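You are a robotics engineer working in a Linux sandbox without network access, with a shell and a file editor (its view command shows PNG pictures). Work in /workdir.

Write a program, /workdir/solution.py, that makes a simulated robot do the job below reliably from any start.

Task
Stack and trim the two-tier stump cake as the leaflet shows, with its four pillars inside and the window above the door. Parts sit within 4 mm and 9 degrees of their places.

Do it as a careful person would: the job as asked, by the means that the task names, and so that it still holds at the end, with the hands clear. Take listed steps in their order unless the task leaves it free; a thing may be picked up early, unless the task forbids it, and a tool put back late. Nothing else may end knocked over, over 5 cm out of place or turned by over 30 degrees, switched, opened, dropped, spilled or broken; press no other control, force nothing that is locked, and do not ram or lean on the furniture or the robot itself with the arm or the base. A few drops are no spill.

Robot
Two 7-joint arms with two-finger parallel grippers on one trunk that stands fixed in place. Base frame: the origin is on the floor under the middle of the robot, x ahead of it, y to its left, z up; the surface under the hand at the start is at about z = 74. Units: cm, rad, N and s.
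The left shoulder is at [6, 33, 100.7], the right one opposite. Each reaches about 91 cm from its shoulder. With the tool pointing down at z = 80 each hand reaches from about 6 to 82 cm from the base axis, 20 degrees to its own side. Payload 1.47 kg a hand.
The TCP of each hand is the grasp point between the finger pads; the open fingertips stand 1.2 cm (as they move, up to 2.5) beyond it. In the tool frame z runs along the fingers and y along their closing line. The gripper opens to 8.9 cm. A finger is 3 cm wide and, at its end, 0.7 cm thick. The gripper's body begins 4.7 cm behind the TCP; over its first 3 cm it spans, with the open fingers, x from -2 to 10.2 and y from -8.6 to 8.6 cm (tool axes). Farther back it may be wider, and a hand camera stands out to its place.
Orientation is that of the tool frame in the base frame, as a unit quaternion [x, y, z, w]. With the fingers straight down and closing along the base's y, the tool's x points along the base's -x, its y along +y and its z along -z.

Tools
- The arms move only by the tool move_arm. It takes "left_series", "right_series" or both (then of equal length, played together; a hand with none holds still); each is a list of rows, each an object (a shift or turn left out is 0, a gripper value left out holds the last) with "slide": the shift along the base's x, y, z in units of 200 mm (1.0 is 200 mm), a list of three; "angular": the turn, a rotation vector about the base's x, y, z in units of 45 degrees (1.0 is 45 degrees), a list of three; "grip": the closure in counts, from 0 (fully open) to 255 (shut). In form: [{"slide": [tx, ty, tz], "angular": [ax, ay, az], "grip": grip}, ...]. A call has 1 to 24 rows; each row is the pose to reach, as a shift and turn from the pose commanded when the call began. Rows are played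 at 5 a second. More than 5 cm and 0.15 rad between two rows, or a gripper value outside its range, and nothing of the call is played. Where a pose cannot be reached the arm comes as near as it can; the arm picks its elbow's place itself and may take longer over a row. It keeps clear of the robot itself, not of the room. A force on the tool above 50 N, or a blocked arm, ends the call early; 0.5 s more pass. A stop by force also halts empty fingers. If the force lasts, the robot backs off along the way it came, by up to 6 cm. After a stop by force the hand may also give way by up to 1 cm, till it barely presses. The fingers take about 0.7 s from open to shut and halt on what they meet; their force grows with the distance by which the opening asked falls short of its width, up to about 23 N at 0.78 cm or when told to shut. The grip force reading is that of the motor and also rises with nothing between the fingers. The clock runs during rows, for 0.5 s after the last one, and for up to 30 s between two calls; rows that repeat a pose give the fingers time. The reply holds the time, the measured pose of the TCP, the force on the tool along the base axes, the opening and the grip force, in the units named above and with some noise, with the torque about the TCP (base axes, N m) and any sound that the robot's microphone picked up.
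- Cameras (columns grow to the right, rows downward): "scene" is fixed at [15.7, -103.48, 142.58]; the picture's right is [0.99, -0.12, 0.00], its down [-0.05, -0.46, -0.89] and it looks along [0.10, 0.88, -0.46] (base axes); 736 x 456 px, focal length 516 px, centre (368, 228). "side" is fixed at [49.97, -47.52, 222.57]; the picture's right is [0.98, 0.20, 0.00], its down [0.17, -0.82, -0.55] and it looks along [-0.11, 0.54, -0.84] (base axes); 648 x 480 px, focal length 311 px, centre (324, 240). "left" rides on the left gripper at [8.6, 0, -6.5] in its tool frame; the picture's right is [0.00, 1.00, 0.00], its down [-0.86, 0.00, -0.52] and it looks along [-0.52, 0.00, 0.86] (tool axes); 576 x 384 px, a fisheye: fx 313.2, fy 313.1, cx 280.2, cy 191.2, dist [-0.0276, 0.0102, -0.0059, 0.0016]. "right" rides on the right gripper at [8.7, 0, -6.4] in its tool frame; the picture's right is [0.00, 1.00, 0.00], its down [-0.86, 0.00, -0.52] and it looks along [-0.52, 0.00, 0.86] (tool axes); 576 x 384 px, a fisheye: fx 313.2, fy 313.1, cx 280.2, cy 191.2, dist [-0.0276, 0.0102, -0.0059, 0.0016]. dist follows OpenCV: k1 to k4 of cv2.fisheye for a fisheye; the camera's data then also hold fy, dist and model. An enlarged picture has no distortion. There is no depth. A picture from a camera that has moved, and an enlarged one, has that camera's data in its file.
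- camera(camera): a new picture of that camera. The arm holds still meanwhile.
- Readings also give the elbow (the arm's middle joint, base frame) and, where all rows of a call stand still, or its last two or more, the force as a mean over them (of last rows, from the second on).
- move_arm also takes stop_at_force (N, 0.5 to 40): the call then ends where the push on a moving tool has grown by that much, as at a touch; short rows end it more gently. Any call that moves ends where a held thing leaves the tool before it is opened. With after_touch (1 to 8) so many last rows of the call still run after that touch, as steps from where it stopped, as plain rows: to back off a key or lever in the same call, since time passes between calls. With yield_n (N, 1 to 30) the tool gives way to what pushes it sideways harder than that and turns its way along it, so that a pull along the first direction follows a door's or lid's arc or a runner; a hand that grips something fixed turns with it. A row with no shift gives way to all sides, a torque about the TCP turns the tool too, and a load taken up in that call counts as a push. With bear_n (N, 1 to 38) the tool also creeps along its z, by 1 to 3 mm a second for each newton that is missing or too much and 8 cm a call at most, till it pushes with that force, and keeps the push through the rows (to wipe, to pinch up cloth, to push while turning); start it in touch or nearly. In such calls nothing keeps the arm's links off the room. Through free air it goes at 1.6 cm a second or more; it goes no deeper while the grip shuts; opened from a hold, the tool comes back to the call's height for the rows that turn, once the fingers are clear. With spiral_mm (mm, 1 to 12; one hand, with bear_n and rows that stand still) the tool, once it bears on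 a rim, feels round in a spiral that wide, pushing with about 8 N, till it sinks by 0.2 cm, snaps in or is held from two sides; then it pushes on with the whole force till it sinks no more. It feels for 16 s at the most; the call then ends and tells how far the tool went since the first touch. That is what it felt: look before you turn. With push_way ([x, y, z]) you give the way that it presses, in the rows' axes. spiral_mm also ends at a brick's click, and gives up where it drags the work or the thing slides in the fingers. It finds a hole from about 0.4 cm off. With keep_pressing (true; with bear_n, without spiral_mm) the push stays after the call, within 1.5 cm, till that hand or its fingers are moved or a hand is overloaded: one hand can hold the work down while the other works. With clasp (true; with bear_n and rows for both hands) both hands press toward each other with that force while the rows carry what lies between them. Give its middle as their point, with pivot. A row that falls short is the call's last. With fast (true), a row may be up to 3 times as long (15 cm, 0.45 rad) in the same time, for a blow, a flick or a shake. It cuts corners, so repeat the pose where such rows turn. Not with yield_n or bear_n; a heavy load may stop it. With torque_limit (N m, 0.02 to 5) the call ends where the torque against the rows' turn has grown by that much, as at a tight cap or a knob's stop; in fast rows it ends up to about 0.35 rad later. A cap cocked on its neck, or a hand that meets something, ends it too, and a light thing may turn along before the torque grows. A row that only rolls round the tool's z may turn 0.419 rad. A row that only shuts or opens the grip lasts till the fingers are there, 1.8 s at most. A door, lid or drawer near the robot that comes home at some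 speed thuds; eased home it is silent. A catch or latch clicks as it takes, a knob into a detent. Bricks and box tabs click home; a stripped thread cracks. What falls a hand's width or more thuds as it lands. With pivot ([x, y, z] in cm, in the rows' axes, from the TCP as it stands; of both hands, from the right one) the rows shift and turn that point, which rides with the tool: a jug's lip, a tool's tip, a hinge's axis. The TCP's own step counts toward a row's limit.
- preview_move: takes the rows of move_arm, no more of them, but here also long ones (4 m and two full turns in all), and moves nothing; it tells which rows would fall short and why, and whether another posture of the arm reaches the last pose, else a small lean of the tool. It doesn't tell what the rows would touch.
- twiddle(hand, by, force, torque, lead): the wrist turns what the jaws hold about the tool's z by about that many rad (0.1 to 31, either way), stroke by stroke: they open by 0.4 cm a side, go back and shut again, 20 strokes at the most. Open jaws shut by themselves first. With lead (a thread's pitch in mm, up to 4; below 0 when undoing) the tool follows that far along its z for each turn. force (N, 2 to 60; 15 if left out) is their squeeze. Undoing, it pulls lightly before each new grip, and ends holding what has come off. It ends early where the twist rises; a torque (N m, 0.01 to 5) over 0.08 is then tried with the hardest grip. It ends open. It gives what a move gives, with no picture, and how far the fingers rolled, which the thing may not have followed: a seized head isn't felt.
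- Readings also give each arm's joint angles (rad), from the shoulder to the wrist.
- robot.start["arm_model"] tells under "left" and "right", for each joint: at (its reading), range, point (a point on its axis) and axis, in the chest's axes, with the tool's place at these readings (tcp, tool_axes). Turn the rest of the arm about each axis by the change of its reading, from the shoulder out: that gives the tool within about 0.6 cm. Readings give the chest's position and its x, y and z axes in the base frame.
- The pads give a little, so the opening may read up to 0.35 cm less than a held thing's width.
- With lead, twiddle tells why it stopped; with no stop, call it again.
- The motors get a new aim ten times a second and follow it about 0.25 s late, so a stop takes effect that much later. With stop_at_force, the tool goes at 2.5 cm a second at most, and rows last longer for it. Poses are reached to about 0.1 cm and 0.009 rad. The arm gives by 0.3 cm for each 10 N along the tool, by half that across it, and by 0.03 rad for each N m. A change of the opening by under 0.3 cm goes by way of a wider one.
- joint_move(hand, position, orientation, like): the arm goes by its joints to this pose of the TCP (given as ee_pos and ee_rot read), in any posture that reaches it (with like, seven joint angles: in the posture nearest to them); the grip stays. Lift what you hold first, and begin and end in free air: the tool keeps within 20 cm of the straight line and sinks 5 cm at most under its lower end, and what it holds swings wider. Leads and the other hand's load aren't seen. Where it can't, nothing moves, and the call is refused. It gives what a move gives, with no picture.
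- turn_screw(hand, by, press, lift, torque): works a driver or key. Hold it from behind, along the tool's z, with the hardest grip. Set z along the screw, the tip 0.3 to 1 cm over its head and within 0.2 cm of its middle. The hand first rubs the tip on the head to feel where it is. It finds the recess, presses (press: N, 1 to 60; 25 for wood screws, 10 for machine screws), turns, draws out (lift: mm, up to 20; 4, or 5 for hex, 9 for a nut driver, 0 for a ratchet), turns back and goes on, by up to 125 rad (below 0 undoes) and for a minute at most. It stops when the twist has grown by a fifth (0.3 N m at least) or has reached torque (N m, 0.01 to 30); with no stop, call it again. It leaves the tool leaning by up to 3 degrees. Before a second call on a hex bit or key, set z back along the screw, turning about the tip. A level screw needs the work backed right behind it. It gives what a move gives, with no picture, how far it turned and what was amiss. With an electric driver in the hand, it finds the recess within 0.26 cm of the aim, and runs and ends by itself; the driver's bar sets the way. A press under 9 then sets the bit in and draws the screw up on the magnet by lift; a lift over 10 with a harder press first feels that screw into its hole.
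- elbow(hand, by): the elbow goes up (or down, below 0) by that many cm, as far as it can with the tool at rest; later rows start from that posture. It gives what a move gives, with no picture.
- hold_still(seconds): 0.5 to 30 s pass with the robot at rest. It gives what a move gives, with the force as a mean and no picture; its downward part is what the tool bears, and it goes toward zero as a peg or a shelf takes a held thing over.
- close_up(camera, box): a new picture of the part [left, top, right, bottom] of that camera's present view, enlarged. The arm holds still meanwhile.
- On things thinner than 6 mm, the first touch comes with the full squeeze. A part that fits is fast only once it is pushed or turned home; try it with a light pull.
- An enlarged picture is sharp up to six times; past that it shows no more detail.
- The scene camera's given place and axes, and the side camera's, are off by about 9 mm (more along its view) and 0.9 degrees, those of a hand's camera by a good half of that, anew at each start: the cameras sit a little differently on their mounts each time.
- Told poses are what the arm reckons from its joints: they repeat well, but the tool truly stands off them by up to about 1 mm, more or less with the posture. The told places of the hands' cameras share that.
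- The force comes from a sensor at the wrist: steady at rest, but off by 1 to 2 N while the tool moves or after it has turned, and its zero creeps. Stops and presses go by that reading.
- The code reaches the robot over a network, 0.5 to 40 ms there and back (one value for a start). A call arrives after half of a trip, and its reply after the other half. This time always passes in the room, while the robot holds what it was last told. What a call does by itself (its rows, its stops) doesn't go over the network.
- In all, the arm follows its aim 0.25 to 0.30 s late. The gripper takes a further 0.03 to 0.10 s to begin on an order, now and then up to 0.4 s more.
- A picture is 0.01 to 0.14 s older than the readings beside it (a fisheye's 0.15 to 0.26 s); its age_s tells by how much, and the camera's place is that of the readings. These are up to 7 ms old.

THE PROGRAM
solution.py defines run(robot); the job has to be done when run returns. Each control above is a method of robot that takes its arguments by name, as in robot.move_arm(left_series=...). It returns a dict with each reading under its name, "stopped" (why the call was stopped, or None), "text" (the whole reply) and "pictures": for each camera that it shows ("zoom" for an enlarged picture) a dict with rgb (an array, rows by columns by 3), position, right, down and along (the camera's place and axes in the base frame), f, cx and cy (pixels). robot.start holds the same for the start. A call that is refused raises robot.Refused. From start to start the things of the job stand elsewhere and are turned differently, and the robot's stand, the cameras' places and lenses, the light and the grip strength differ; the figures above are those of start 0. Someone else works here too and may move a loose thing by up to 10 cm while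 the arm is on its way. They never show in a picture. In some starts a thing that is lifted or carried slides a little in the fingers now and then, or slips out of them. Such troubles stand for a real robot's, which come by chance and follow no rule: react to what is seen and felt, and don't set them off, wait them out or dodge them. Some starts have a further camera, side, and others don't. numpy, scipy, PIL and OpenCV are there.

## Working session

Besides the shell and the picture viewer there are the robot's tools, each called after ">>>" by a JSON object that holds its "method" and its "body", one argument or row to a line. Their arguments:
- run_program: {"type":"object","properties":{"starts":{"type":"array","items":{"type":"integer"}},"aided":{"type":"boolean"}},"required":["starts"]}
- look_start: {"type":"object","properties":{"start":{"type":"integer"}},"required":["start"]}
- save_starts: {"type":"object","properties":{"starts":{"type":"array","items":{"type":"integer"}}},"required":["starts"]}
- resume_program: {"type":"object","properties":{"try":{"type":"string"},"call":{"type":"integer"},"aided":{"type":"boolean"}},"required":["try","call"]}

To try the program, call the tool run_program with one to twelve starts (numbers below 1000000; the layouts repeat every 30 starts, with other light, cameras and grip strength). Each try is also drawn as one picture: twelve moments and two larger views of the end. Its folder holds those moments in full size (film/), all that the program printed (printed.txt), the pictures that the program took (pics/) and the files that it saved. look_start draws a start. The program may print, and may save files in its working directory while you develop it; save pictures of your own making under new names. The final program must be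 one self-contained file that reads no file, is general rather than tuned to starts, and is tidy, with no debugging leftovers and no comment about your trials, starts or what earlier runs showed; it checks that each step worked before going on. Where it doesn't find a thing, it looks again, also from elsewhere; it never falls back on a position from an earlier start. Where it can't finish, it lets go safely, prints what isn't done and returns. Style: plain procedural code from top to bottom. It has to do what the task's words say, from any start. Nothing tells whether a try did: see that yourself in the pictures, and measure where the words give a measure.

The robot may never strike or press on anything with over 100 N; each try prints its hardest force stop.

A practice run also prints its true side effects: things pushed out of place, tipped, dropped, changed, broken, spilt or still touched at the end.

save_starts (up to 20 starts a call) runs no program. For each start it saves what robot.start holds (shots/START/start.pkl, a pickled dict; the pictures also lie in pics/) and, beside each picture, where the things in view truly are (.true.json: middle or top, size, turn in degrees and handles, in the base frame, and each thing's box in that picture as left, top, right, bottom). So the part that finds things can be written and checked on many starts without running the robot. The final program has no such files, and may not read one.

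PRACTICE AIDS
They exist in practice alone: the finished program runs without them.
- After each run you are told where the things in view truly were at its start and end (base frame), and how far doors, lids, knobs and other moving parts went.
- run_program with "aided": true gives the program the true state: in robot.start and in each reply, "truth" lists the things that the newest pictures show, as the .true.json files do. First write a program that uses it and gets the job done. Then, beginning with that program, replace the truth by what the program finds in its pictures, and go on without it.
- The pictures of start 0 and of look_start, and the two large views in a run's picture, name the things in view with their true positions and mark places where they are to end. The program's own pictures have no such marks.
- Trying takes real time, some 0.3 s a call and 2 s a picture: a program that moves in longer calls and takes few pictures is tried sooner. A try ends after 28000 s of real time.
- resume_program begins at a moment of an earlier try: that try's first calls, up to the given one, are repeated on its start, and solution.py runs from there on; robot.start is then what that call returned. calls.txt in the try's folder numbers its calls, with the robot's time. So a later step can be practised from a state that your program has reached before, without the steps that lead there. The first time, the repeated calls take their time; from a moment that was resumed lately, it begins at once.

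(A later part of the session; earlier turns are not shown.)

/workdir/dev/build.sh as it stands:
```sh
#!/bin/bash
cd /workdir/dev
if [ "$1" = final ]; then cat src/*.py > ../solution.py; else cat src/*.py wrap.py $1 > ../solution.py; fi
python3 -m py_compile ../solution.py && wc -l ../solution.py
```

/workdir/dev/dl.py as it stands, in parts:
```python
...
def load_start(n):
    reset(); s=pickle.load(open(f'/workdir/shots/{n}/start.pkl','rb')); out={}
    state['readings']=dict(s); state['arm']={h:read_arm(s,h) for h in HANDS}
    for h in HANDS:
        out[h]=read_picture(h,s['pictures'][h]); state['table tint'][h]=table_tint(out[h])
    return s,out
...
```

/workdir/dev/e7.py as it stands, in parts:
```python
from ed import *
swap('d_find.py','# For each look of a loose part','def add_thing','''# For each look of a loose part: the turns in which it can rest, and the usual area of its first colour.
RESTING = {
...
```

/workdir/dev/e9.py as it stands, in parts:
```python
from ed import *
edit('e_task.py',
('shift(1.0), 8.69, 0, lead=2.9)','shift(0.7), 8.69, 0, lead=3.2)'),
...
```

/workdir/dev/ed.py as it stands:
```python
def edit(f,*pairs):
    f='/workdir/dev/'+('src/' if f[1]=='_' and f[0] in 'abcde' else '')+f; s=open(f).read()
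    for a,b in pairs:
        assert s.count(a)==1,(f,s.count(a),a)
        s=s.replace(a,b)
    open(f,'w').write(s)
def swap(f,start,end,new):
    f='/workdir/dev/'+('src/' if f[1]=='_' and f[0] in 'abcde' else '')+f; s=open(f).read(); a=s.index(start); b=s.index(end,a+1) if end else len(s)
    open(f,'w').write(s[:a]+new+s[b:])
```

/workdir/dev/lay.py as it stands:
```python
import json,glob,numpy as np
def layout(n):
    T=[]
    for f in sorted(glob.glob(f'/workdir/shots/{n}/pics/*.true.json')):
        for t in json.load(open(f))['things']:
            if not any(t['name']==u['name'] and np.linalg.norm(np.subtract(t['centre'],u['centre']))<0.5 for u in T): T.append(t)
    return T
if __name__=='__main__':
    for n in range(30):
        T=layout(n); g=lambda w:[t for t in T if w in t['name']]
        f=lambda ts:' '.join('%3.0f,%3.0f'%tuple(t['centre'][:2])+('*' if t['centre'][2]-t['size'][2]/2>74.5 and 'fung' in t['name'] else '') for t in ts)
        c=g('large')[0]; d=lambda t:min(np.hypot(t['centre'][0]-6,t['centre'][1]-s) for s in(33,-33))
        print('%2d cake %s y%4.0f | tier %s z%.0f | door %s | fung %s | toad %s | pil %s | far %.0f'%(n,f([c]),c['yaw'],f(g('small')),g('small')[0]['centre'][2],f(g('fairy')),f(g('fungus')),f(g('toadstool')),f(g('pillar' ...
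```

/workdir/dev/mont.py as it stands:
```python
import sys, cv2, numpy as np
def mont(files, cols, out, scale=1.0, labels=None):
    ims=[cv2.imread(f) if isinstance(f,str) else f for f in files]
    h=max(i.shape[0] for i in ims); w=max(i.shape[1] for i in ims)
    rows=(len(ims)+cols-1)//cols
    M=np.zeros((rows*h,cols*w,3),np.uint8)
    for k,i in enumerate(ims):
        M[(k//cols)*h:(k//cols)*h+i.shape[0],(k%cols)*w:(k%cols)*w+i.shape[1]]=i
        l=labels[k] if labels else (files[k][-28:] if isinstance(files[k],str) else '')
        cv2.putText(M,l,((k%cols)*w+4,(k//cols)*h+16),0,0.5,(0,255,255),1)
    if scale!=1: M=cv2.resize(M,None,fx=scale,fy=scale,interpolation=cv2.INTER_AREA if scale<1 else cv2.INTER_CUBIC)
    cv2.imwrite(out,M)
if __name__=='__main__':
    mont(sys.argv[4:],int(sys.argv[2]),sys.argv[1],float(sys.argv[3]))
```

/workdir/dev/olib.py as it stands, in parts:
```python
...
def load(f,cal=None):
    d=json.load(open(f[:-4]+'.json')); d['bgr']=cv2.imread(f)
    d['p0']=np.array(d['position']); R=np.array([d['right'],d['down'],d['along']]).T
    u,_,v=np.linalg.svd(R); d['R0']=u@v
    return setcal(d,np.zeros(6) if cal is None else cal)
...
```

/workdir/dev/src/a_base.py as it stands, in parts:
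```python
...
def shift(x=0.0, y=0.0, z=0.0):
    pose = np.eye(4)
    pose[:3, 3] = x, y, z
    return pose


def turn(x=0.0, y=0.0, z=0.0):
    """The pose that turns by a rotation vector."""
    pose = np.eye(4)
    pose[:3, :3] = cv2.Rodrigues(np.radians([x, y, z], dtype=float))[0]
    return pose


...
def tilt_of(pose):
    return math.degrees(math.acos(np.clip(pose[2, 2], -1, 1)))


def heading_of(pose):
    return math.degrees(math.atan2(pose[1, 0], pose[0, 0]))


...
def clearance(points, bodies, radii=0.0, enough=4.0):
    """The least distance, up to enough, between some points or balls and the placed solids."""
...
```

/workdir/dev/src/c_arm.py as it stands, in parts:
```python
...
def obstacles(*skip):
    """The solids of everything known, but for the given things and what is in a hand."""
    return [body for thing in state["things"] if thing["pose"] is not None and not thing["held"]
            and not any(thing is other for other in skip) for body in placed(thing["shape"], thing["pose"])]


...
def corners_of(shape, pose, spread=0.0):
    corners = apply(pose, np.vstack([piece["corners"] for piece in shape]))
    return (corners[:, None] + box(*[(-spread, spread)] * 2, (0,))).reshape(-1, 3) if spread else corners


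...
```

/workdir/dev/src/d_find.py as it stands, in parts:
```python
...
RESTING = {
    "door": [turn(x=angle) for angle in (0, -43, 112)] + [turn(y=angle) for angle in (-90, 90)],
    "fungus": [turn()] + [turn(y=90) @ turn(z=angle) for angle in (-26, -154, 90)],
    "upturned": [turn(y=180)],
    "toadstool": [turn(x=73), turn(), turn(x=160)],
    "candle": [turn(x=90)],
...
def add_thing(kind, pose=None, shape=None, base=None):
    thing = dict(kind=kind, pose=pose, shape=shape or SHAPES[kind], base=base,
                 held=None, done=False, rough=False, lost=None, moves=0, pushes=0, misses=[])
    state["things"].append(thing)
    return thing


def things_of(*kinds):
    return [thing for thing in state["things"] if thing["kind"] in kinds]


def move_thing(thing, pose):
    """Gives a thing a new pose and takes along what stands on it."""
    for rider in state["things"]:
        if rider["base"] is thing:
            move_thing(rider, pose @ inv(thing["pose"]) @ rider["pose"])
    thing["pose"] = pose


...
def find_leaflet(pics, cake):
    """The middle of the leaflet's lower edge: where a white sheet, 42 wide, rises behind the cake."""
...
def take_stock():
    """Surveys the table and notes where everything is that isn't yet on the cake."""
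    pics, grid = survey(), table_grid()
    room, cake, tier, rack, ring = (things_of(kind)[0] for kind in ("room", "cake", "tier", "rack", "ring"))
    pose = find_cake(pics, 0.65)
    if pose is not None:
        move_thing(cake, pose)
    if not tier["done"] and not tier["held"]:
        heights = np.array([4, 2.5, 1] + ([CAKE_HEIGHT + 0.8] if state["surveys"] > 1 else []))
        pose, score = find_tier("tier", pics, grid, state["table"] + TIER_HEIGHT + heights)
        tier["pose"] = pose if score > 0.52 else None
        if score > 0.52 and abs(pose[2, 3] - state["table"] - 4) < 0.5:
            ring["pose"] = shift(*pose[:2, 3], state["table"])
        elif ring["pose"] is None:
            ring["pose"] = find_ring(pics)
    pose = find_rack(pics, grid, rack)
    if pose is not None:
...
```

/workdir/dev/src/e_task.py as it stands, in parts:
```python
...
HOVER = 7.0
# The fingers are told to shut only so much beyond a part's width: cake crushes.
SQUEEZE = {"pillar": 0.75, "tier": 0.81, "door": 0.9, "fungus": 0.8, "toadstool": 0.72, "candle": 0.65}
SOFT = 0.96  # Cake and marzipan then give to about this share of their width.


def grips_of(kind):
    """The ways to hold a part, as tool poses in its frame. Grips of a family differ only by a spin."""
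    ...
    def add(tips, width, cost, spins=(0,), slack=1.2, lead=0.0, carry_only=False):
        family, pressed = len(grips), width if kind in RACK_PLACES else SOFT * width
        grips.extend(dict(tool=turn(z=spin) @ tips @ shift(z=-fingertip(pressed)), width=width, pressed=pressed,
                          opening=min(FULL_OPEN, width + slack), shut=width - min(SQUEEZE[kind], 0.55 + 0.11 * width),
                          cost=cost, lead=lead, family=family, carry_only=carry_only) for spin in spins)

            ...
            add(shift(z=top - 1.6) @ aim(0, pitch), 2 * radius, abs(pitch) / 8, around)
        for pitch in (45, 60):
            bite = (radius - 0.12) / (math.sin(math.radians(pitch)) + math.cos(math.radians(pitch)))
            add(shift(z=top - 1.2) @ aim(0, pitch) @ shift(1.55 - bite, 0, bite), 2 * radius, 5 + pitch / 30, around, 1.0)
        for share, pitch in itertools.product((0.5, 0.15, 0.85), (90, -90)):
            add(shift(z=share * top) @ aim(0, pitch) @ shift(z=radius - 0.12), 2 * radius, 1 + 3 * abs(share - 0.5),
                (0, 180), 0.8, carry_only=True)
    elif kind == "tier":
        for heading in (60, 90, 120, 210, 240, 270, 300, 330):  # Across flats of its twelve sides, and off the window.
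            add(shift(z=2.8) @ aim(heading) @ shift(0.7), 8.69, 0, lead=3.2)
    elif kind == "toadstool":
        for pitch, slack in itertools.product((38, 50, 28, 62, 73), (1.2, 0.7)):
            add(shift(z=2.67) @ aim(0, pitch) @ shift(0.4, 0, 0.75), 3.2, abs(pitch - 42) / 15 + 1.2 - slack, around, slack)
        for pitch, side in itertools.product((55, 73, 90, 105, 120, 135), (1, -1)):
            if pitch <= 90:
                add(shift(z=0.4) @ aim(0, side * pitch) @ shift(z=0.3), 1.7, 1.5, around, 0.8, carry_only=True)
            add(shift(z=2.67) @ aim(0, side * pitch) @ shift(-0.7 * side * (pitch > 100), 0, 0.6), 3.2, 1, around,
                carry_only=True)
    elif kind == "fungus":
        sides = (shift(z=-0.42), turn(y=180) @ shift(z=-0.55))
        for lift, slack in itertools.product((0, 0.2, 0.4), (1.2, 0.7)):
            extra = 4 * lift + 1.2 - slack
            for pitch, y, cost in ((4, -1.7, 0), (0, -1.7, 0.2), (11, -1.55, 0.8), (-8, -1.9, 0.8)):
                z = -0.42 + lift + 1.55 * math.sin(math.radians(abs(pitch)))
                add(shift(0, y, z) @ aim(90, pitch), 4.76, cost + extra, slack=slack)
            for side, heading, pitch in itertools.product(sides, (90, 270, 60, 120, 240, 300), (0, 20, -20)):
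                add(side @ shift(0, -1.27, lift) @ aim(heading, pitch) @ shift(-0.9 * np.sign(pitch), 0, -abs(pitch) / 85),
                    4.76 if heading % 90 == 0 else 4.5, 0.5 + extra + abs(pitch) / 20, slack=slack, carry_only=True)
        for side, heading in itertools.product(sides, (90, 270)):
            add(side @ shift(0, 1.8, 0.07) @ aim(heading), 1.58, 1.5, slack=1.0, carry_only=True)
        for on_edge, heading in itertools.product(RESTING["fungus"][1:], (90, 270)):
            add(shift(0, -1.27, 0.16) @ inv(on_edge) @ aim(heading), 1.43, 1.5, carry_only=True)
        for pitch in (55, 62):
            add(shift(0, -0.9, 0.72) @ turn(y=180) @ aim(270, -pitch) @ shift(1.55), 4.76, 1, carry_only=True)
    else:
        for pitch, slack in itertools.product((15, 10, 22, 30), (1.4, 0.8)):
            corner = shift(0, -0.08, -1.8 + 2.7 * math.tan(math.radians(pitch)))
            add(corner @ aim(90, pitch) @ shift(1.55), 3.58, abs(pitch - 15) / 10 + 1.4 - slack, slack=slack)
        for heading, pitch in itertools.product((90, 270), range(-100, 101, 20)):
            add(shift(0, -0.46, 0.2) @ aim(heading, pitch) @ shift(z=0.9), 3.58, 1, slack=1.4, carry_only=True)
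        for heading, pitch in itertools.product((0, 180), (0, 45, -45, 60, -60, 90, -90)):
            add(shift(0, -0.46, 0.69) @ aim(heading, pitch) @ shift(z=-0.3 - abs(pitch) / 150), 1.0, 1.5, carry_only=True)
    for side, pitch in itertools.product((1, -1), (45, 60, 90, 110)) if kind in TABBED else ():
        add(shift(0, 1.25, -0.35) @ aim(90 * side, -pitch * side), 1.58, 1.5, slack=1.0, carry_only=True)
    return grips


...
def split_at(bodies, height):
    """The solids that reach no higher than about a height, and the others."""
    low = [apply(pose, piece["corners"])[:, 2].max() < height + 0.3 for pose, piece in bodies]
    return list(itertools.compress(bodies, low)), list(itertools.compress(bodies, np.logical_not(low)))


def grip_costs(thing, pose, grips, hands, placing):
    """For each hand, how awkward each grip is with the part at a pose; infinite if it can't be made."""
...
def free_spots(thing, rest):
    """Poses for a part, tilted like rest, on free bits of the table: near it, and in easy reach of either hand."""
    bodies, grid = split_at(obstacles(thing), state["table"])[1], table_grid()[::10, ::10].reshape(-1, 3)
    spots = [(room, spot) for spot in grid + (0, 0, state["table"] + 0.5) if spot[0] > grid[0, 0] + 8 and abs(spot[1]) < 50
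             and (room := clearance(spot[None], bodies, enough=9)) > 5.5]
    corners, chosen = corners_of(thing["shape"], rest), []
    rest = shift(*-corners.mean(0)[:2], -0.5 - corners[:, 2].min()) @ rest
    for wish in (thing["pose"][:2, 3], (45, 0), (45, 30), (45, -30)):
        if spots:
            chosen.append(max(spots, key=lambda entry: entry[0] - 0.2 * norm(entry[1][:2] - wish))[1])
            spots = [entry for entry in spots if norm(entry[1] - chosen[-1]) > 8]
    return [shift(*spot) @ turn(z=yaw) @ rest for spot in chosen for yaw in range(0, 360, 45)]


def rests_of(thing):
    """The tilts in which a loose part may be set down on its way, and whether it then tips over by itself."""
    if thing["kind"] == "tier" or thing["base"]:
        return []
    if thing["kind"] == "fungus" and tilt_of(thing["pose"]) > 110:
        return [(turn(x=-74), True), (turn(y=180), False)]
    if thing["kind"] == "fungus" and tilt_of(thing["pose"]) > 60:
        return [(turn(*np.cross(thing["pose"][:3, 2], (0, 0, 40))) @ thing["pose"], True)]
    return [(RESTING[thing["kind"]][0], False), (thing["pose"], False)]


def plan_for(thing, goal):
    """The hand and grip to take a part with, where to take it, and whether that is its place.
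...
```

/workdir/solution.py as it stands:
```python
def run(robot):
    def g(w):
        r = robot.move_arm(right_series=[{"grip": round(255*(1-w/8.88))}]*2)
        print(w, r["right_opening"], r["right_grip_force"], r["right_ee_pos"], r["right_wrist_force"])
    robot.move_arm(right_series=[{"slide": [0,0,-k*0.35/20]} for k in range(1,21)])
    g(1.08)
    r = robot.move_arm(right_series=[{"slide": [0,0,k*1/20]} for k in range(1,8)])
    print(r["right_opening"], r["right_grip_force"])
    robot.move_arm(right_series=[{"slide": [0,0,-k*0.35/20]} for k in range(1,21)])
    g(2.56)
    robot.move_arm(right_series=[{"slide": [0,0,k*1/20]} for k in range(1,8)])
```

```bash
cd /workdir/dev; cat > t53.py <<'E'
from dl import *
from lay import layout
out=[]
for n in range(30):
    state.clear(); s,P=load_start(n); c=[t for t in layout(n) if 'large' in t['name']][0]
    state['things']=[]; cake=add_thing('cake',shift(*c['centre'][:2],84.2)@turn(z=c['yaw']))
    r=find_leaflet(list(P.values()),cake); out.append('%d: %.1f,%.1f'%(n,*(r-cake['pose'])[:2,3]))
print(' | '.join(out))
E
OMP_NUM_THREADS=1 python3 t53.py
```

```text
0: 20.0,1.0 | 1: 18.0,-2.0 | 2: 16.0,1.0 | 3: 19.0,-0.5 | 4: 18.0,8.0 | 5: 16.5,3.0 | 6: 17.5,-4.5 | 7: 16.5,-1.0 | 8: 16.0,1.0 | 9: 17.5,0.5 | 10: 17.0,0.5 | 11: 15.0,-1.0 | 12: 25.0,-2.5 | 13: 15.5,-3.0 | 14: 17.0,0.0 | 15: 19.5,1.5 | 16: 14.5,1.5 | 17: 17.0,0.5 | 18: 17.0,-3.0 | 19: 17.5,-0.0 | 20: 18.0,0.5 | 21: 17.0,7.0 | 22: 16.0,5.5 | 23: 20.0,-0.0 | 24: 19.5,-4.0 | 25: 17.5,-2.0 | 26: 16.5,4.0 | 27: 15.5,-2.5 | 28: 18.5,-1.5 | 29: 16.0,-2.5
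```

```bash
cd /workdir/dev; python3 - <<'E'
from ed import *
edit('e_task.py',
('''# The fingers are told to shut only so much beyond a part's width: cake crushes.''','''# The fingers are told to shut only so much beyond a part's width, and less on its thin bits: cake crushes, wafer snaps.'''),
('''        family, pressed = len(grips), width if kind in RACK_PLACES else SOFT * width
''','''        family, pressed = len(grips), width if kind in RACK_PLACES else SOFT * width
        squeeze = SQUEEZE[kind] if kind in RACK_PLACES else min(SQUEEZE[kind], 0.08 + 0.23 * width)
'''),
('''shut=width - min(SQUEEZE[kind], 0.55 + 0.11 * width),
                          cost=cost, lead=lead, family=family, carry_only=carry_only) for spin in spins)''',
'''shut=width - squeeze, cost=cost, lead=lead, family=family,
                          carry_only=carry_only) for spin in spins)'''),
('''        for heading in (60, 90, 120, 210, 240, 270, 300, 330):  # Across flats of its twelve sides, and off the window.
            add(shift(z=2.8) @ aim(heading) @ shift(0.7), 8.69, 0, lead=3.2)
''','''        flats = (60, 90, 120, 210, 240, 270, 300, 330)  # Across two of its twelve sides, and off the window.
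        for heading, pitch in itertools.product(flats, (0, 9, -9, 17, -17)):
            add(shift(z=3.8) @ aim(heading, pitch) @ shift(0.7, 0, 1), 8.69, abs(pitch) / 6, lead=3.2 + max(pitch / 55, -pitch / 20))
'''),
('''    if thing["kind"] == "tier" or thing["base"]:
        return []
''','''    if thing["base"] or thing["kind"] == "tier":
        return [] if thing["base"] else [(turn(), False)]
'''),
('''             and (room := clearance(spot[None], bodies, enough=9)) > 5.5]''','''             and (room := clearance(spot[None], bodies, enough=9)) > (8 if thing["kind"] == "tier" else 5.5)]'''))
edit('d_find.py',('([CAKE_HEIGHT + 0.8] if state["surveys"] > 1','([0, CAKE_HEIGHT + 0.8] if state["surveys"] > 1'))
E
python3 -c "
for k,w,s in (('pillar',1.8,.75),('candle',.9,.65)): print(k,min(s,.55+.11*w))"
cat > mc.py <<'E'
# mc.py KIND N [seed] : share of random far-out places from which a part can be taken
from dl import *
import copy
kind,N=sys.argv[1],int(sys.argv[2]); rng=np.random.default_rng(int(sys.argv[3]) if len(sys.argv)>3 else 0)
step,n0,s=pickle.load(open('/workdir/runs/035_start28/state_0255.pkl','rb')); state.update(s)
state['things']=[t for t in state['things'] if t['kind'] not in('fungus','toadstool','door','board')]
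cake,room,rack,ring=(things_of(k)[0] for k in('cake','room','rack','ring'))
th=add_thing(kind); G=grips_of(kind); bad=[]; cs=[]
while len(cs)<N:
    x,y=rng.uniform(55,64),rng.uniform(-10,11); move_thing(cake,shift(x,y,84.2)@turn(z=-90))
    room['pose']=shift(x+rng.uniform(15.5,20),y+rng.uniform(-4,8),74); side=-1 if kind=='fungus' else 1
    move_thing(rack,shift(x+rng.uniform(3,10),y+rng.uniform(27,33),74)@turn(z=-90)); ring['pose']=shift(x+rng.uniform(2,10),y-rng.uniform(23,33),74)
    th['pose']=None; B=split_at(obstacles(th),74)[1]
    p=shift(x+rng.uniform(12,27),y+side*rng.uniform(18,45),0)@turn(z=rng.uniform(0,360))@RESTING[kind][0]
    p[2,3]=74-corners_of(th['shape'],p)[:,2].min()
    if clearance(corners_of(th['shape'],p),B)<2.5: continue
    th['pose']=p; c=grip_costs(th,p,G,HANDS,False); m=min(v.min() for v in c.values()); cs.append(m)
    d=min(norm(p[:2,3]-(6,s_)) for s_ in(33,-33))
    if m==np.inf:
        c2=None; keep=state['things']; state['things']=[th,room,cake]; rp=room['pose']; room['pose']=shift(0,300*side*-1)@rp@shift(0,0,0); room['pose'][1,3]=rp[1,3]-100*side
        c2=min(v.min() for v in grip_costs(th,p,G,HANDS,False).values()); state['things']=keep; room['pose']=rp
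        bad.append('%.0f,%.0f h%.0f d%.0f gap%.1f %s'%(*p[:2,3],heading_of(p),d,clearance(corners_of(th['shape'],p),B,enough=9),'REACH' if c2==np.inf else 'room'))
cs=np.array(cs); print(kind,len(G),'grips; no grip %d of %d; median cost %.1f'%(np.isinf(cs).sum(),N,np.median(cs))); print(' | '.join(bad[:25]))
E
for k in fungus door; do OMP_NUM_THREADS=1 python3 mc.py $k 120 > /tmp/mc_$k.txt & done; wait; time OMP_NUM_THREADS=1 python3 mc.py toadstool 80; cat /tmp/mc_fungus.txt /tmp/mc_door.txt
```

```text
pillar 0.748
candle 0.649
toadstool 672 grips; no grip 5 of 80; median cost 1.7
88,46 h17 d83 gap9.0 REACH | 89,22 h-4 d84 gap3.2 REACH | 90,32 h-33 d84 gap5.2 REACH | 89,23 h174 d83 gap3.7 REACH | 87,50 h-11 d83 gap7.6 REACH
fungus 260 grips; no grip 26 of 120; median cost 2.0
87,-27 h-24 d81 gap9.0 REACH | 84,-12 h142 d80 gap3.0 REACH | 88,-28 h-67 d82 gap9.0 REACH | 87,-28 h69 d81 gap2.9 REACH | 85,-26 h119 d79 gap9.0 REACH | 88,-38 h55 d82 gap8.0 REACH | 85,-29 h172 d79 gap8.7 REACH | 88,-42 h64 d83 gap8.3 REACH | 87,-45 h-40 d82 gap9.0 REACH | 88,-38 h17 d82 gap8.8 REACH | 85,-34 h117 d79 gap9.0 REACH | 84,-38 h-16 d78 gap6.2 REACH | 89,-37 h-4 d83 gap5.8 REACH | 86,-46 h45 d81 gap8.7 REACH | 88,-42 h71 d83 gap6.9 REACH | 87,-25 h136 d82 gap6.8 REACH | 90,-38 h-33 d84 gap9.0 REACH | 84,-43 h-178 d78 gap9.0 REACH | 83,-22 h-160 d78 gap4.5 REACH | 83,-24 h50 d78 gap3.0 room | 87,-32 h-11 d81 gap8.1 REACH | 90,-23 h-99 d84 gap4.6 REACH | 84,-41 h-175 d78 gap9.0 REACH | 86,-34 h121 d80 gap6.8 REACH | 88,-32 h-148 d82 gap7.0 REACH
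door 52 grips; no grip 2 of 120; median cost 2.0
83,39 h-160 d77 gap8.0 room | 82,43 h-83 d76 gap3.9 room
real	0m23.562s
user	0m23.448s
sys	0m0.043s
```

```bash
cd /workdir/dev; python3 - <<'E'
from ed import *
edit('e_task.py',
('''            for side, heading, pitch in itertools.product(sides, (90, 270, 60, 120, 240, 300), (0, 20, -20)):
                add(side @ shift(0, -1.27, lift) @ aim(heading, pitch) @ shift(-0.9 * np.sign(pitch), 0, -abs(pitch) / 85),
                    4.76 if heading % 90 == 0 else 4.5, 0.5 + extra + abs(pitch) / 20, slack=slack, carry_only=True)
''','''            for side, heading, (pitch, ahead) in itertools.product(sides, (90, 270, 60, 120, 240, 300), LEANS):
                tips = turn(z=heading) @ shift(ahead) @ aim(0, pitch) @ shift(-1.55 * np.sign(pitch))
                add(side @ shift(0, -1.27, lift) @ tips, 4.76 if heading % 90 == 0 else 4.5, 0.5 + extra + abs(pitch) / 20,
                    slack=slack, carry_only=True)
'''),
('''SOFT = 0.96  # Cake and marzipan then give to about this share of their width.
''','''SOFT = 0.96  # Cake and marzipan then give to about this share of their width.
# Leans of the fingers on a flat part, each with the place of their lowest corner ahead of the part's middle.
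LEANS = ((0, 0), (20, -0.7), (-20, 0.7), (35, -0.2), (-35, 0.2), (-50, -0.1))
'''),
('add(side @ shift(0, 1.8, 0.07) @ aim(heading), 1.58, 1.5,','add(side @ shift(0, 1.8, 0.07) @ aim(heading), 1.58, 3,'),
('aim(90 * side, -pitch * side), 1.58, 1.5,','aim(90 * side, -pitch * side), 1.58, 3,'))
E
(OMP_NUM_THREADS=1 python3 mc.py fungus 120 > /tmp/mc_f.txt &) ; cat > t54.py <<'E'
from dl import *
step,n0,s=pickle.load(open('/workdir/runs/035_start25/state_0184.pkl','rb')); state.update(s)
th=things_of('tier')[0]; cake=things_of('cake')[0]
def show(th,goal):
    t=time.time(); p=plan_for(th,goal)
    if not p: print(th['kind'],'NONE',time.time()-t); return
    a,b=th['pose']@p['grip']['tool'],p['target']@p['grip']['tool']
    print(th['kind'],p['hand'],'cost %.1f'%p['cost'],p['final'],'w',p['grip']['width'],'lean %.0f %.0f'%(180-tilt_of(a),180-tilt_of(b)),b[:3,3].round(1),'%.1fs'%(time.time()-t))
show(th,cake['pose']@TIER_SEAT)
keep=cake['pose']; move_thing(cake,shift(5,6)@keep); show(th,cake['pose']@TIER_SEAT); move_thing(cake,shift(0,14)@keep); show(th,cake['pose']@TIER_SEAT); move_thing(cake,keep)
th['pose']=keep@TIER_SEAT; th['done']=True
for t in state['things']: t['rough']=False
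show(things_of('door')[0],keep@DOOR_SLOT)
for f,sl in zip(things_of('fungus'),FUNGUS_SLOTS): show(f,keep@sl)
for f,(x,y) in zip(things_of('toadstool'),TOADSTOOL_HOLES): show(f,keep@shift(x,y))
for f,(x,y) in zip(things_of('candle'),CANDLE_HOLES): show(f,th['pose']@shift(x,y,4.3))
E
OMP_NUM_THREADS=1 python3 t54.py; sleep 15; cat /tmp/mc_f.txt
```

```text
tier right cost 4.1 True w 8.69 lean 9 9 [64.  10.1 88.5] 0.9s
tier left cost 5.4 True w 8.69 lean 17 17 [69.1 16.5 88.3] 0.9s
tier left cost 5.4 True w 8.69 lean 17 17 [64.1 24.5 88.3] 0.9s
door left cost 7.2 False w 3.58 lean 41 40 [45.7 22.5 78.1] 4.9s
fungus right cost 2.1 True w 4.76 lean 3 4 [57.2  0.4 80.1] 2.1s
fungus right cost 5.5 True w 4.76 lean 5 4 [53.9  3.3 82.9] 2.1s
fungus left cost 2.8 True w 4.76 lean 9 4 [55.9 19.  82.5] 2.1s
toadstool left cost 6.1 False w 3.2 lean 29 32 [45.7 -0.3 77.6] 5.2s
toadstool left cost 3.6 True w 3.2 lean 34 38 [56.   4.7 88. ] 2.5s
candle left cost 0.4 True w 0.9 lean 0 0 [63.4 10.2 96.1] 0.8s
candle left cost 0.8 True w 0.9 lean 0 0 [65.4 12.3 96.1] 0.8s
candle left cost 1.3 True w 0.9 lean 0 0 [64.9  7.5 96.1] 0.8s
```

```bash
cd /workdir/dev; sleep 10; cat /tmp/mc_f.txt; ./build.sh; wc -l ../solution.py
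```

```text
1954 ../solution.py
1954 ../solution.py
```

>>> {"method": "run_program", "body": {
  "starts": [55,58,54,85,88,56],
  "aided": true
}}

```text
start 55: the program ran to its end; ended at 980 s after 571 calls; force stops 0; side effects: none; picture: runs/042_start55/film.png
truly, at the start (base frame, cm): large stump tier middle [62.8, 10.3, 79.1], turned -97.0 degrees; cake pillar middle [71.0, 46.3, 79.1], turned -90.0 degrees; cake pillar middle [71.0, 41.1, 79.1], turned -90.0 degrees; cake pillar middle [71.0, 35.9, 79.1], turned -90.0 degrees; cake pillar middle [71.0, 30.7, 79.1], turned -90.0 degrees; small stump tier middle [67.0, -13.3, 80.6], turned -102.0 degrees; beeswax candle middle [65.4, 41.5, 78.2], turned -90.0 degrees; beeswax candle middle [65.4, 37.5, 78.2], turned -90.0 degrees; beeswax candle middle [65.4, 33.5, 78.2], turned -90.0 degrees; marzipan toadstool middle [78.0, 33.3, 75.0], turned 140.0 degrees; marzipan toadstool middle [49.0, 44.4, 75.0], turned 125.0 degrees; marzipan shelf fungus middle [66.9, -31.4, 74.7], turned -169.0 degrees; marzipan shelf fungus middle [51.5, -31.4, 75.5], turned -16.0 degrees; marzipan shelf fungus middle [43.9, -12.3, 74.7], turned -75.0 degrees; marzipan fairy door middle [87.7, 41.5, 76.6], turned 56.0 degrees; marble door board middle [53.2, 35.0, 74.4], turned -90.0 degrees
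truly, at the end (base frame, cm): large stump tier middle [62.7, 10.2, 79.1], turned -97.0 degrees; cake pillar middle [67.1, 11.9, 79.8], turned -96.0 degrees; cake pillar middle [66.6, 7.7, 79.8], turned -97.0 degrees; cake pillar middle [62.9, 12.3, 79.8], turned 158.0 degrees; cake pillar middle [62.4, 8.1, 79.8], turned 133.0 degrees; small stump tier middle [64.7, 10.0, 87.0], turned -96.0 degrees; beeswax candle middle [63.3, 10.2, 92.4], turned -36.0 degrees; beeswax candle middle [65.3, 12.3, 92.4], turned 54.0 degrees; beeswax candle middle [64.8, 7.6, 92.4], turned -51.0 degrees; marzipan toadstool middle [57.8, 16.1, 85.1], turned 70.0 degrees; marzipan toadstool middle [56.4, 5.9, 85.1], turned 157.0 degrees; marzipan shelf fungus middle [55.2, 4.4, 81.0], turned -52.0 degrees; marzipan shelf fungus middle [58.0, 1.9, 78.2], turned -29.0 degrees; marzipan shelf fungus middle [56.9, 17.8, 80.4], turned -142.0 degrees; marzipan fairy door middle [53.5, 11.3, 77.8], turned -97.0 degrees
The cake is stacked and trimmed.
calls 571 sim 980 real 987 robot 880 flags 4 ['plan_for -> left fam26 c6.8 final False w5.0 pick [87.29, 41', 'grasp -> False open 5.05 gf 0.0 at [87.74, 41.43, 76.7] h56.', 'inspect -> FALSE', 'plan_for -> left fam41 c9.3 final False w2.2 pick [86.03, 44']

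start 58: the program ran to its end; ended at 1118 s after 662 calls; force stops 0; side effects: none; picture: runs/042_start58/film.png
truly, at the start (base frame, cm): large stump tier middle [56.8, -8.7, 79.1], turned -85.0 degrees; cake pillar middle [70.5, 28.0, 79.1], turned -89.0 degrees; cake pillar middle [70.6, 22.8, 79.1], turned -89.0 degrees; cake pillar middle [70.7, 17.6, 79.1], turned -89.0 degrees; cake pillar middle [70.8, 12.4, 79.1], turned -89.0 degrees; small stump tier middle [49.0, -53.9, 77.6], turned 156.0 degrees; beeswax candle middle [65.0, 23.1, 78.2], turned -89.0 degrees; beeswax candle middle [65.1, 19.1, 78.2], turned -89.0 degrees; beeswax candle middle [65.2, 15.1, 78.2], turned -89.0 degrees; marzipan toadstool middle [58.2, 32.9, 75.0], turned 13.0 degrees; marzipan toadstool middle [54.5, 13.8, 75.0], turned -162.0 degrees; marzipan shelf fungus middle [77.7, -38.0, 74.7], turned 152.0 degrees; marzipan shelf fungus middle [43.7, -29.0, 75.5], turned -38.0 degrees; marzipan shelf fungus middle [39.4, -37.9, 74.7], turned 0.0 degrees; marzipan fairy door middle [46.6, 28.3, 76.6], turned 80.0 degrees; marble door board middle [46.3, 16.3, 74.4], turned -109.0 degrees
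truly, at the end (base frame, cm): large stump tier middle [56.8, -8.7, 79.1], turned -85.0 degrees; cake pillar middle [60.8, -6.3, 79.8], turned -27.0 degrees; cake pillar middle [61.1, -10.5, 79.8], turned -130.0 degrees; cake pillar middle [56.5, -6.7, 79.8], turned -113.0 degrees; cake pillar middle [56.8, -10.9, 79.8], turned -101.0 degrees; small stump tier middle [58.8, -8.6, 87.0], turned -86.0 degrees; beeswax candle middle [57.4, -8.6, 92.4], turned 94.0 degrees; beeswax candle middle [59.1, -6.2, 92.4], turned 33.0 degrees; beeswax candle middle [59.4, -11.0, 92.4], turned -116.0 degrees; marzipan toadstool middle [50.8, -4.0, 85.1], turned 124.0 degrees; marzipan toadstool middle [51.6, -14.1, 85.1], turned -34.0 degrees; marzipan shelf fungus middle [49.5, -2.6, 80.4], turned -130.0 degrees; marzipan shelf fungus middle [53.9, -17.8, 78.2], turned -18.0 degrees; marzipan shelf fungus middle [50.7, -16.0, 81.0], turned -40.0 degrees; marzipan fairy door middle [47.5, -9.6, 77.8], turned -85.0 degrees; marble marzipan board middle [47.2, -38.4, 74.4], turned -90.0 degrees
The cake is stacked and trimmed.
calls 662 sim 1118 real 1255 robot 1104 flags 4 ['plan_for -> right fam11 c5.3 final False w6.0 pick [78.16, -', 'grasp -> False open 5.95 gf 0.2 at [40.73, 4.89, 74.57] h0.1', 'plan_for -> right fam456 c7.2 final False w2.6 pick [39.32, ', 'plan_for -> right fam34 c10.2 final False w5.7 pick [41.83, ']

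start 54: the program ran to its end; ended at 908 s after 545 calls; force stops 0; side effects: none; picture: runs/042_start54/film.png
truly, at the start (base frame, cm): large stump tier middle [60.8, -5.6, 79.1], turned -88.0 degrees; cake pillar middle [70.8, 34.1, 79.1], turned -92.0 degrees; cake pillar middle [70.6, 28.9, 79.1], turned -92.0 degrees; cake pillar middle [70.5, 23.7, 79.1], turned -92.0 degrees; cake pillar middle [70.3, 18.5, 79.1], turned -92.0 degrees; small stump tier middle [67.1, -35.1, 80.6], turned -82.0 degrees; beeswax candle middle [65.1, 29.4, 78.2], turned -92.0 degrees; beeswax candle middle [64.9, 25.4, 78.2], turned -92.0 degrees; beeswax candle middle [64.8, 21.4, 78.2], turned -92.0 degrees; marzipan toadstool middle [83.1, 20.1, 75.0], turned 6.0 degrees; marzipan toadstool middle [49.3, 16.1, 75.4], turned -45.0 degrees; marzipan shelf fungus middle [54.6, -25.8, 75.5], turned 153.0 degrees; marzipan shelf fungus middle [69.3, -50.0, 74.7], turned -20.0 degrees; marzipan shelf fungus middle [51.0, -53.9, 74.7], turned -151.0 degrees; marzipan fairy door middle [56.5, 12.7, 75.9], turned 170.0 degrees; marble marzipan board middle [51.0, -33.2, 74.4], turned -87.0 degrees
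truly, at the end (base frame, cm): large stump tier middle [60.8, -5.6, 79.1], turned -88.0 degrees; cake pillar middle [64.9, -3.3, 79.8], turned -117.0 degrees; cake pillar middle [65.1, -7.5, 79.8], turned -117.0 degrees; cake pillar middle [60.6, -3.5, 79.8], turned -145.0 degrees; cake pillar middle [60.8, -7.7, 79.8], turned -110.0 degrees; small stump tier middle [62.8, -5.5, 87.0], turned -88.0 degrees; beeswax candle middle [61.5, -5.6, 92.4], turned 3.0 degrees; beeswax candle middle [63.1, -3.0, 92.4], turned -57.0 degrees; beeswax candle middle [63.3, -7.8, 92.4], turned -118.0 degrees; marzipan toadstool middle [55.1, -0.6, 85.1], turned 58.0 degrees; marzipan toadstool middle [55.3, -10.8, 85.1], turned 124.0 degrees; marzipan shelf fungus middle [54.2, -12.6, 81.0], turned -42.0 degrees; marzipan shelf fungus middle [53.8, 0.9, 80.4], turned -133.0 degrees; marzipan shelf fungus middle [57.4, -14.5, 78.2], turned -20.0 degrees; marzipan fairy door middle [51.5, -6.0, 77.8], turned -88.0 degrees
The cake is stacked and trimmed.
calls 545 sim 908 real 962 robot 871 flags 1 ['plan_for -> left fam528 c6.7 final False w4.4 pick [82.68, 1']

start 85: the program ran to its end; ended at 1327 s after 783 calls; force stops 0; side effects: none; picture: runs/042_start85/film.png
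truly, at the start (base frame, cm): large stump tier middle [62.8, 10.2, 79.1], turned -97.0 degrees; cake pillar middle [71.0, 46.3, 79.1], turned -90.0 degrees; cake pillar middle [71.0, 41.1, 79.1], turned -90.0 degrees; cake pillar middle [71.0, 35.9, 79.1], turned -90.0 degrees; cake pillar middle [71.0, 30.7, 79.1], turned -90.0 degrees; small stump tier middle [67.0, -13.3, 80.6], turned -102.0 degrees; beeswax candle middle [65.4, 41.5, 78.2], turned -90.0 degrees; beeswax candle middle [65.4, 37.5, 78.2], turned -90.0 degrees; beeswax candle middle [65.4, 33.5, 78.2], turned -90.0 degrees; marzipan toadstool middle [78.0, 33.3, 75.0], turned 140.0 degrees; marzipan toadstool middle [49.0, 44.4, 75.0], turned 125.0 degrees; marzipan shelf fungus middle [66.9, -31.4, 74.7], turned -169.0 degrees; marzipan shelf fungus middle [51.5, -31.4, 75.5], turned -16.0 degrees; marzipan shelf fungus middle [43.9, -12.3, 74.7], turned -75.0 degrees; marzipan fairy door middle [87.8, 41.5, 76.6], turned 56.0 degrees; marble marzipan board middle [51.9, -20.7, 74.4], turned -93.0 degrees
truly, at the end (base frame, cm): large stump tier middle [62.8, 10.2, 79.1], turned -97.0 degrees; cake pillar middle [66.6, 7.6, 79.8], turned -124.0 degrees; cake pillar middle [62.9, 12.3, 79.8], turned 173.0 degrees; cake pillar middle [62.4, 8.1, 79.8], turned 107.0 degrees; small stump tier middle [64.8, 10.0, 87.0], turned -96.0 degrees; beeswax candle middle [65.4, 41.5, 78.2], turned -90.0 degrees; beeswax candle middle [65.4, 37.5, 78.2], turned -90.0 degrees; beeswax candle middle [65.4, 33.5, 78.2], turned -90.0 degrees; marzipan toadstool middle [78.0, 33.3, 75.0], turned 140.0 degrees; marzipan toadstool middle [49.0, 44.4, 75.0], turned 125.0 degrees; marzipan shelf fungus middle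 [66.9, -31.4, 74.7], turned -169.0 degrees; marzipan shelf fungus middle [51.5, -31.4, 75.5], turned -16.0 degrees; marzipan shelf fungus middle [43.9, -12.3, 74.7], turned -75.0 degrees; marzipan fairy door middle [53.6, 11.4, 77.8], turned -97.0 degrees
Not done: door, fungus, fungus, fungus, toadstool, toadstool, candle, candle, candle
calls 783 sim 1327 real 1535 robot 1269 flags 20 ['plan_for -> left fam10 c6.5 final False w5.0 pick [86.95, 42', 'push_home -> False end [-0.03, -2.35, 0.25, -0.0, 0.0, -0.0]', 'feel_in -> FAILED', 'feel_in -> FAILED']

start 88: the program ran to its end; ended at 1013 s after 611 calls; force stops 0; side effects: none; picture: runs/042_start88/film.png
truly, at the start (base frame, cm): large stump tier middle [56.8, -8.7, 79.1], turned -85.0 degrees; cake pillar middle [70.5, 28.0, 79.1], turned -89.0 degrees; cake pillar middle [70.6, 22.8, 79.1], turned -89.0 degrees; cake pillar middle [70.7, 17.6, 79.1], turned -89.0 degrees; cake pillar middle [70.8, 12.4, 79.1], turned -89.0 degrees; small stump tier middle [49.0, -53.9, 77.6], turned 156.0 degrees; beeswax candle middle [65.0, 23.1, 78.2], turned -89.0 degrees; beeswax candle middle [65.1, 19.1, 78.2], turned -89.0 degrees; beeswax candle middle [65.2, 15.1, 78.2], turned -89.0 degrees; marzipan toadstool middle [58.2, 32.9, 75.0], turned 13.0 degrees; marzipan toadstool middle [54.5, 13.8, 75.0], turned -162.0 degrees; marzipan shelf fungus middle [77.7, -38.0, 74.7], turned 152.0 degrees; marzipan shelf fungus middle [43.7, -29.0, 75.5], turned -38.0 degrees; marzipan shelf fungus middle [39.4, -37.9, 74.7], turned 0.0 degrees; marzipan fairy door middle [46.6, 28.3, 76.6], turned 80.0 degrees
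truly, at the end (base frame, cm): large stump tier middle [56.8, -8.7, 79.1], turned -85.0 degrees; cake pillar middle [60.7, -6.3, 79.8], turned -48.0 degrees; cake pillar middle [61.0, -10.5, 79.8], turned -130.0 degrees; cake pillar middle [56.5, -6.6, 79.8], turned -130.0 degrees; cake pillar middle [56.8, -10.9, 79.8], turned -105.0 degrees; small stump tier middle [58.8, -8.6, 87.0], turned -85.0 degrees; beeswax candle middle [57.4, -8.8, 92.4], turned 125.0 degrees; beeswax candle middle [59.0, -6.2, 92.4], turned -84.0 degrees; beeswax candle middle [59.5, -11.0, 92.4], turned -115.0 degrees; marzipan toadstool middle [50.8, -4.1, 85.1], turned 125.0 degrees; marzipan toadstool middle [51.5, -14.3, 85.1], turned -27.0 degrees; marzipan shelf fungus middle [54.0, -17.8, 78.2], turned -18.0 degrees; marzipan shelf fungus middle [50.7, -16.1, 81.0], turned -40.0 degrees; marzipan shelf fungus middle [49.5, -2.7, 80.4], turned -130.0 degrees; marzipan fairy door middle [47.5, -9.6, 77.8], turned -86.0 degrees; marble marzipan board middle [47.2, -38.5, 74.4], turned -90.0 degrees
The cake is stacked and trimmed.
calls 611 sim 1013 real 1095 robot 987 flags 4 ['push_home -> False end [0.18, -0.15, 3.82, 0.2, 0.0, -0.3]', 'feel_in -> FAILED', 'plan_for -> right fam11 c5.6 final False w6.0 pick [78.32, -', 'plan_for -> right fam457 c6.5 final False w2.6 pick [39.43, ']

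start 56: the program ran to its end; ended at 894 s after 563 calls; force stops 0; side effects: none; picture: runs/042_start56/film.png
truly, at the start (base frame, cm): large stump tier middle [43.8, -8.0, 79.1], turned -2.0 degrees; cake pillar middle [56.0, 26.3, 79.1], turned -90.0 degrees; cake pillar middle [56.0, 21.1, 79.1], turned -90.0 degrees; cake pillar middle [56.0, 15.9, 79.1], turned -90.0 degrees; cake pillar middle [56.0, 10.7, 79.1], turned -90.0 degrees; small stump tier middle [55.7, -53.3, 77.6], turned 168.0 degrees; beeswax candle middle [50.4, 21.5, 78.2], turned -90.0 degrees; beeswax candle middle [50.4, 17.5, 78.2], turned -90.0 degrees; beeswax candle middle [50.4, 13.5, 78.2], turned -90.0 degrees; marzipan toadstool middle [68.3, 25.2, 75.0], turned -114.0 degrees; marzipan toadstool middle [49.0, 37.3, 75.0], turned 84.0 degrees; marzipan shelf fungus middle [36.5, -39.6, 75.5], turned 92.0 degrees; marzipan shelf fungus middle [28.5, -37.1, 74.7], turned -76.0 degrees; marzipan shelf fungus middle [26.6, -45.6, 74.7], turned 157.0 degrees; marzipan fairy door middle [42.9, 24.7, 76.6], turned 110.0 degrees; marble door board middle [38.2, 15.0, 74.4], turned -90.0 degrees
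truly, at the end (base frame, cm): large stump tier middle [43.8, -8.0, 79.1], turned -2.0 degrees; cake pillar middle [41.9, -3.9, 79.8], turned -153.0 degrees; cake pillar middle [46.0, -4.0, 79.8], turned -92.0 degrees; cake pillar middle [41.6, -8.1, 79.8], turned -108.0 degrees; cake pillar middle [45.8, -8.2, 79.8], turned -33.0 degrees; small stump tier middle [43.9, -6.0, 87.0], turned -2.0 degrees; beeswax candle middle [43.8, -7.4, 92.4], turned -94.0 degrees; beeswax candle middle [41.5, -5.6, 92.4], turned -64.0 degrees; beeswax candle middle [46.2, -5.8, 92.4], turned 162.0 degrees; marzipan toadstool middle [38.4, -13.3, 85.1], turned 76.0 degrees; marzipan toadstool middle [48.5, -13.9, 85.1], turned 133.0 degrees; marzipan shelf fungus middle [52.5, -11.9, 78.2], turned 66.0 degrees; marzipan shelf fungus middle [36.9, -14.5, 80.4], turned -47.0 degrees; marzipan shelf fungus middle [50.3, -14.9, 81.0], turned 43.0 degrees; marzipan fairy door middle [43.5, -17.3, 77.8], turned -2.0 degrees; marble marzipan board middle [37.2, -38.5, 74.4], turned -90.0 degrees
The cake is stacked and trimmed.
calls 563 sim 894 real 911 robot 816 flags 5 ['free_move -> FAILED left to [43.23, -23.39, 79.38] h-92.2 t1', 'free_move -> FAILED left to [43.22, -23.4, 79.38] h-92.2 t17', 'insert -> FALSE', 'plan_for -> left fam13 c5.1 final False w5.0 pick [43.32, 24']
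```

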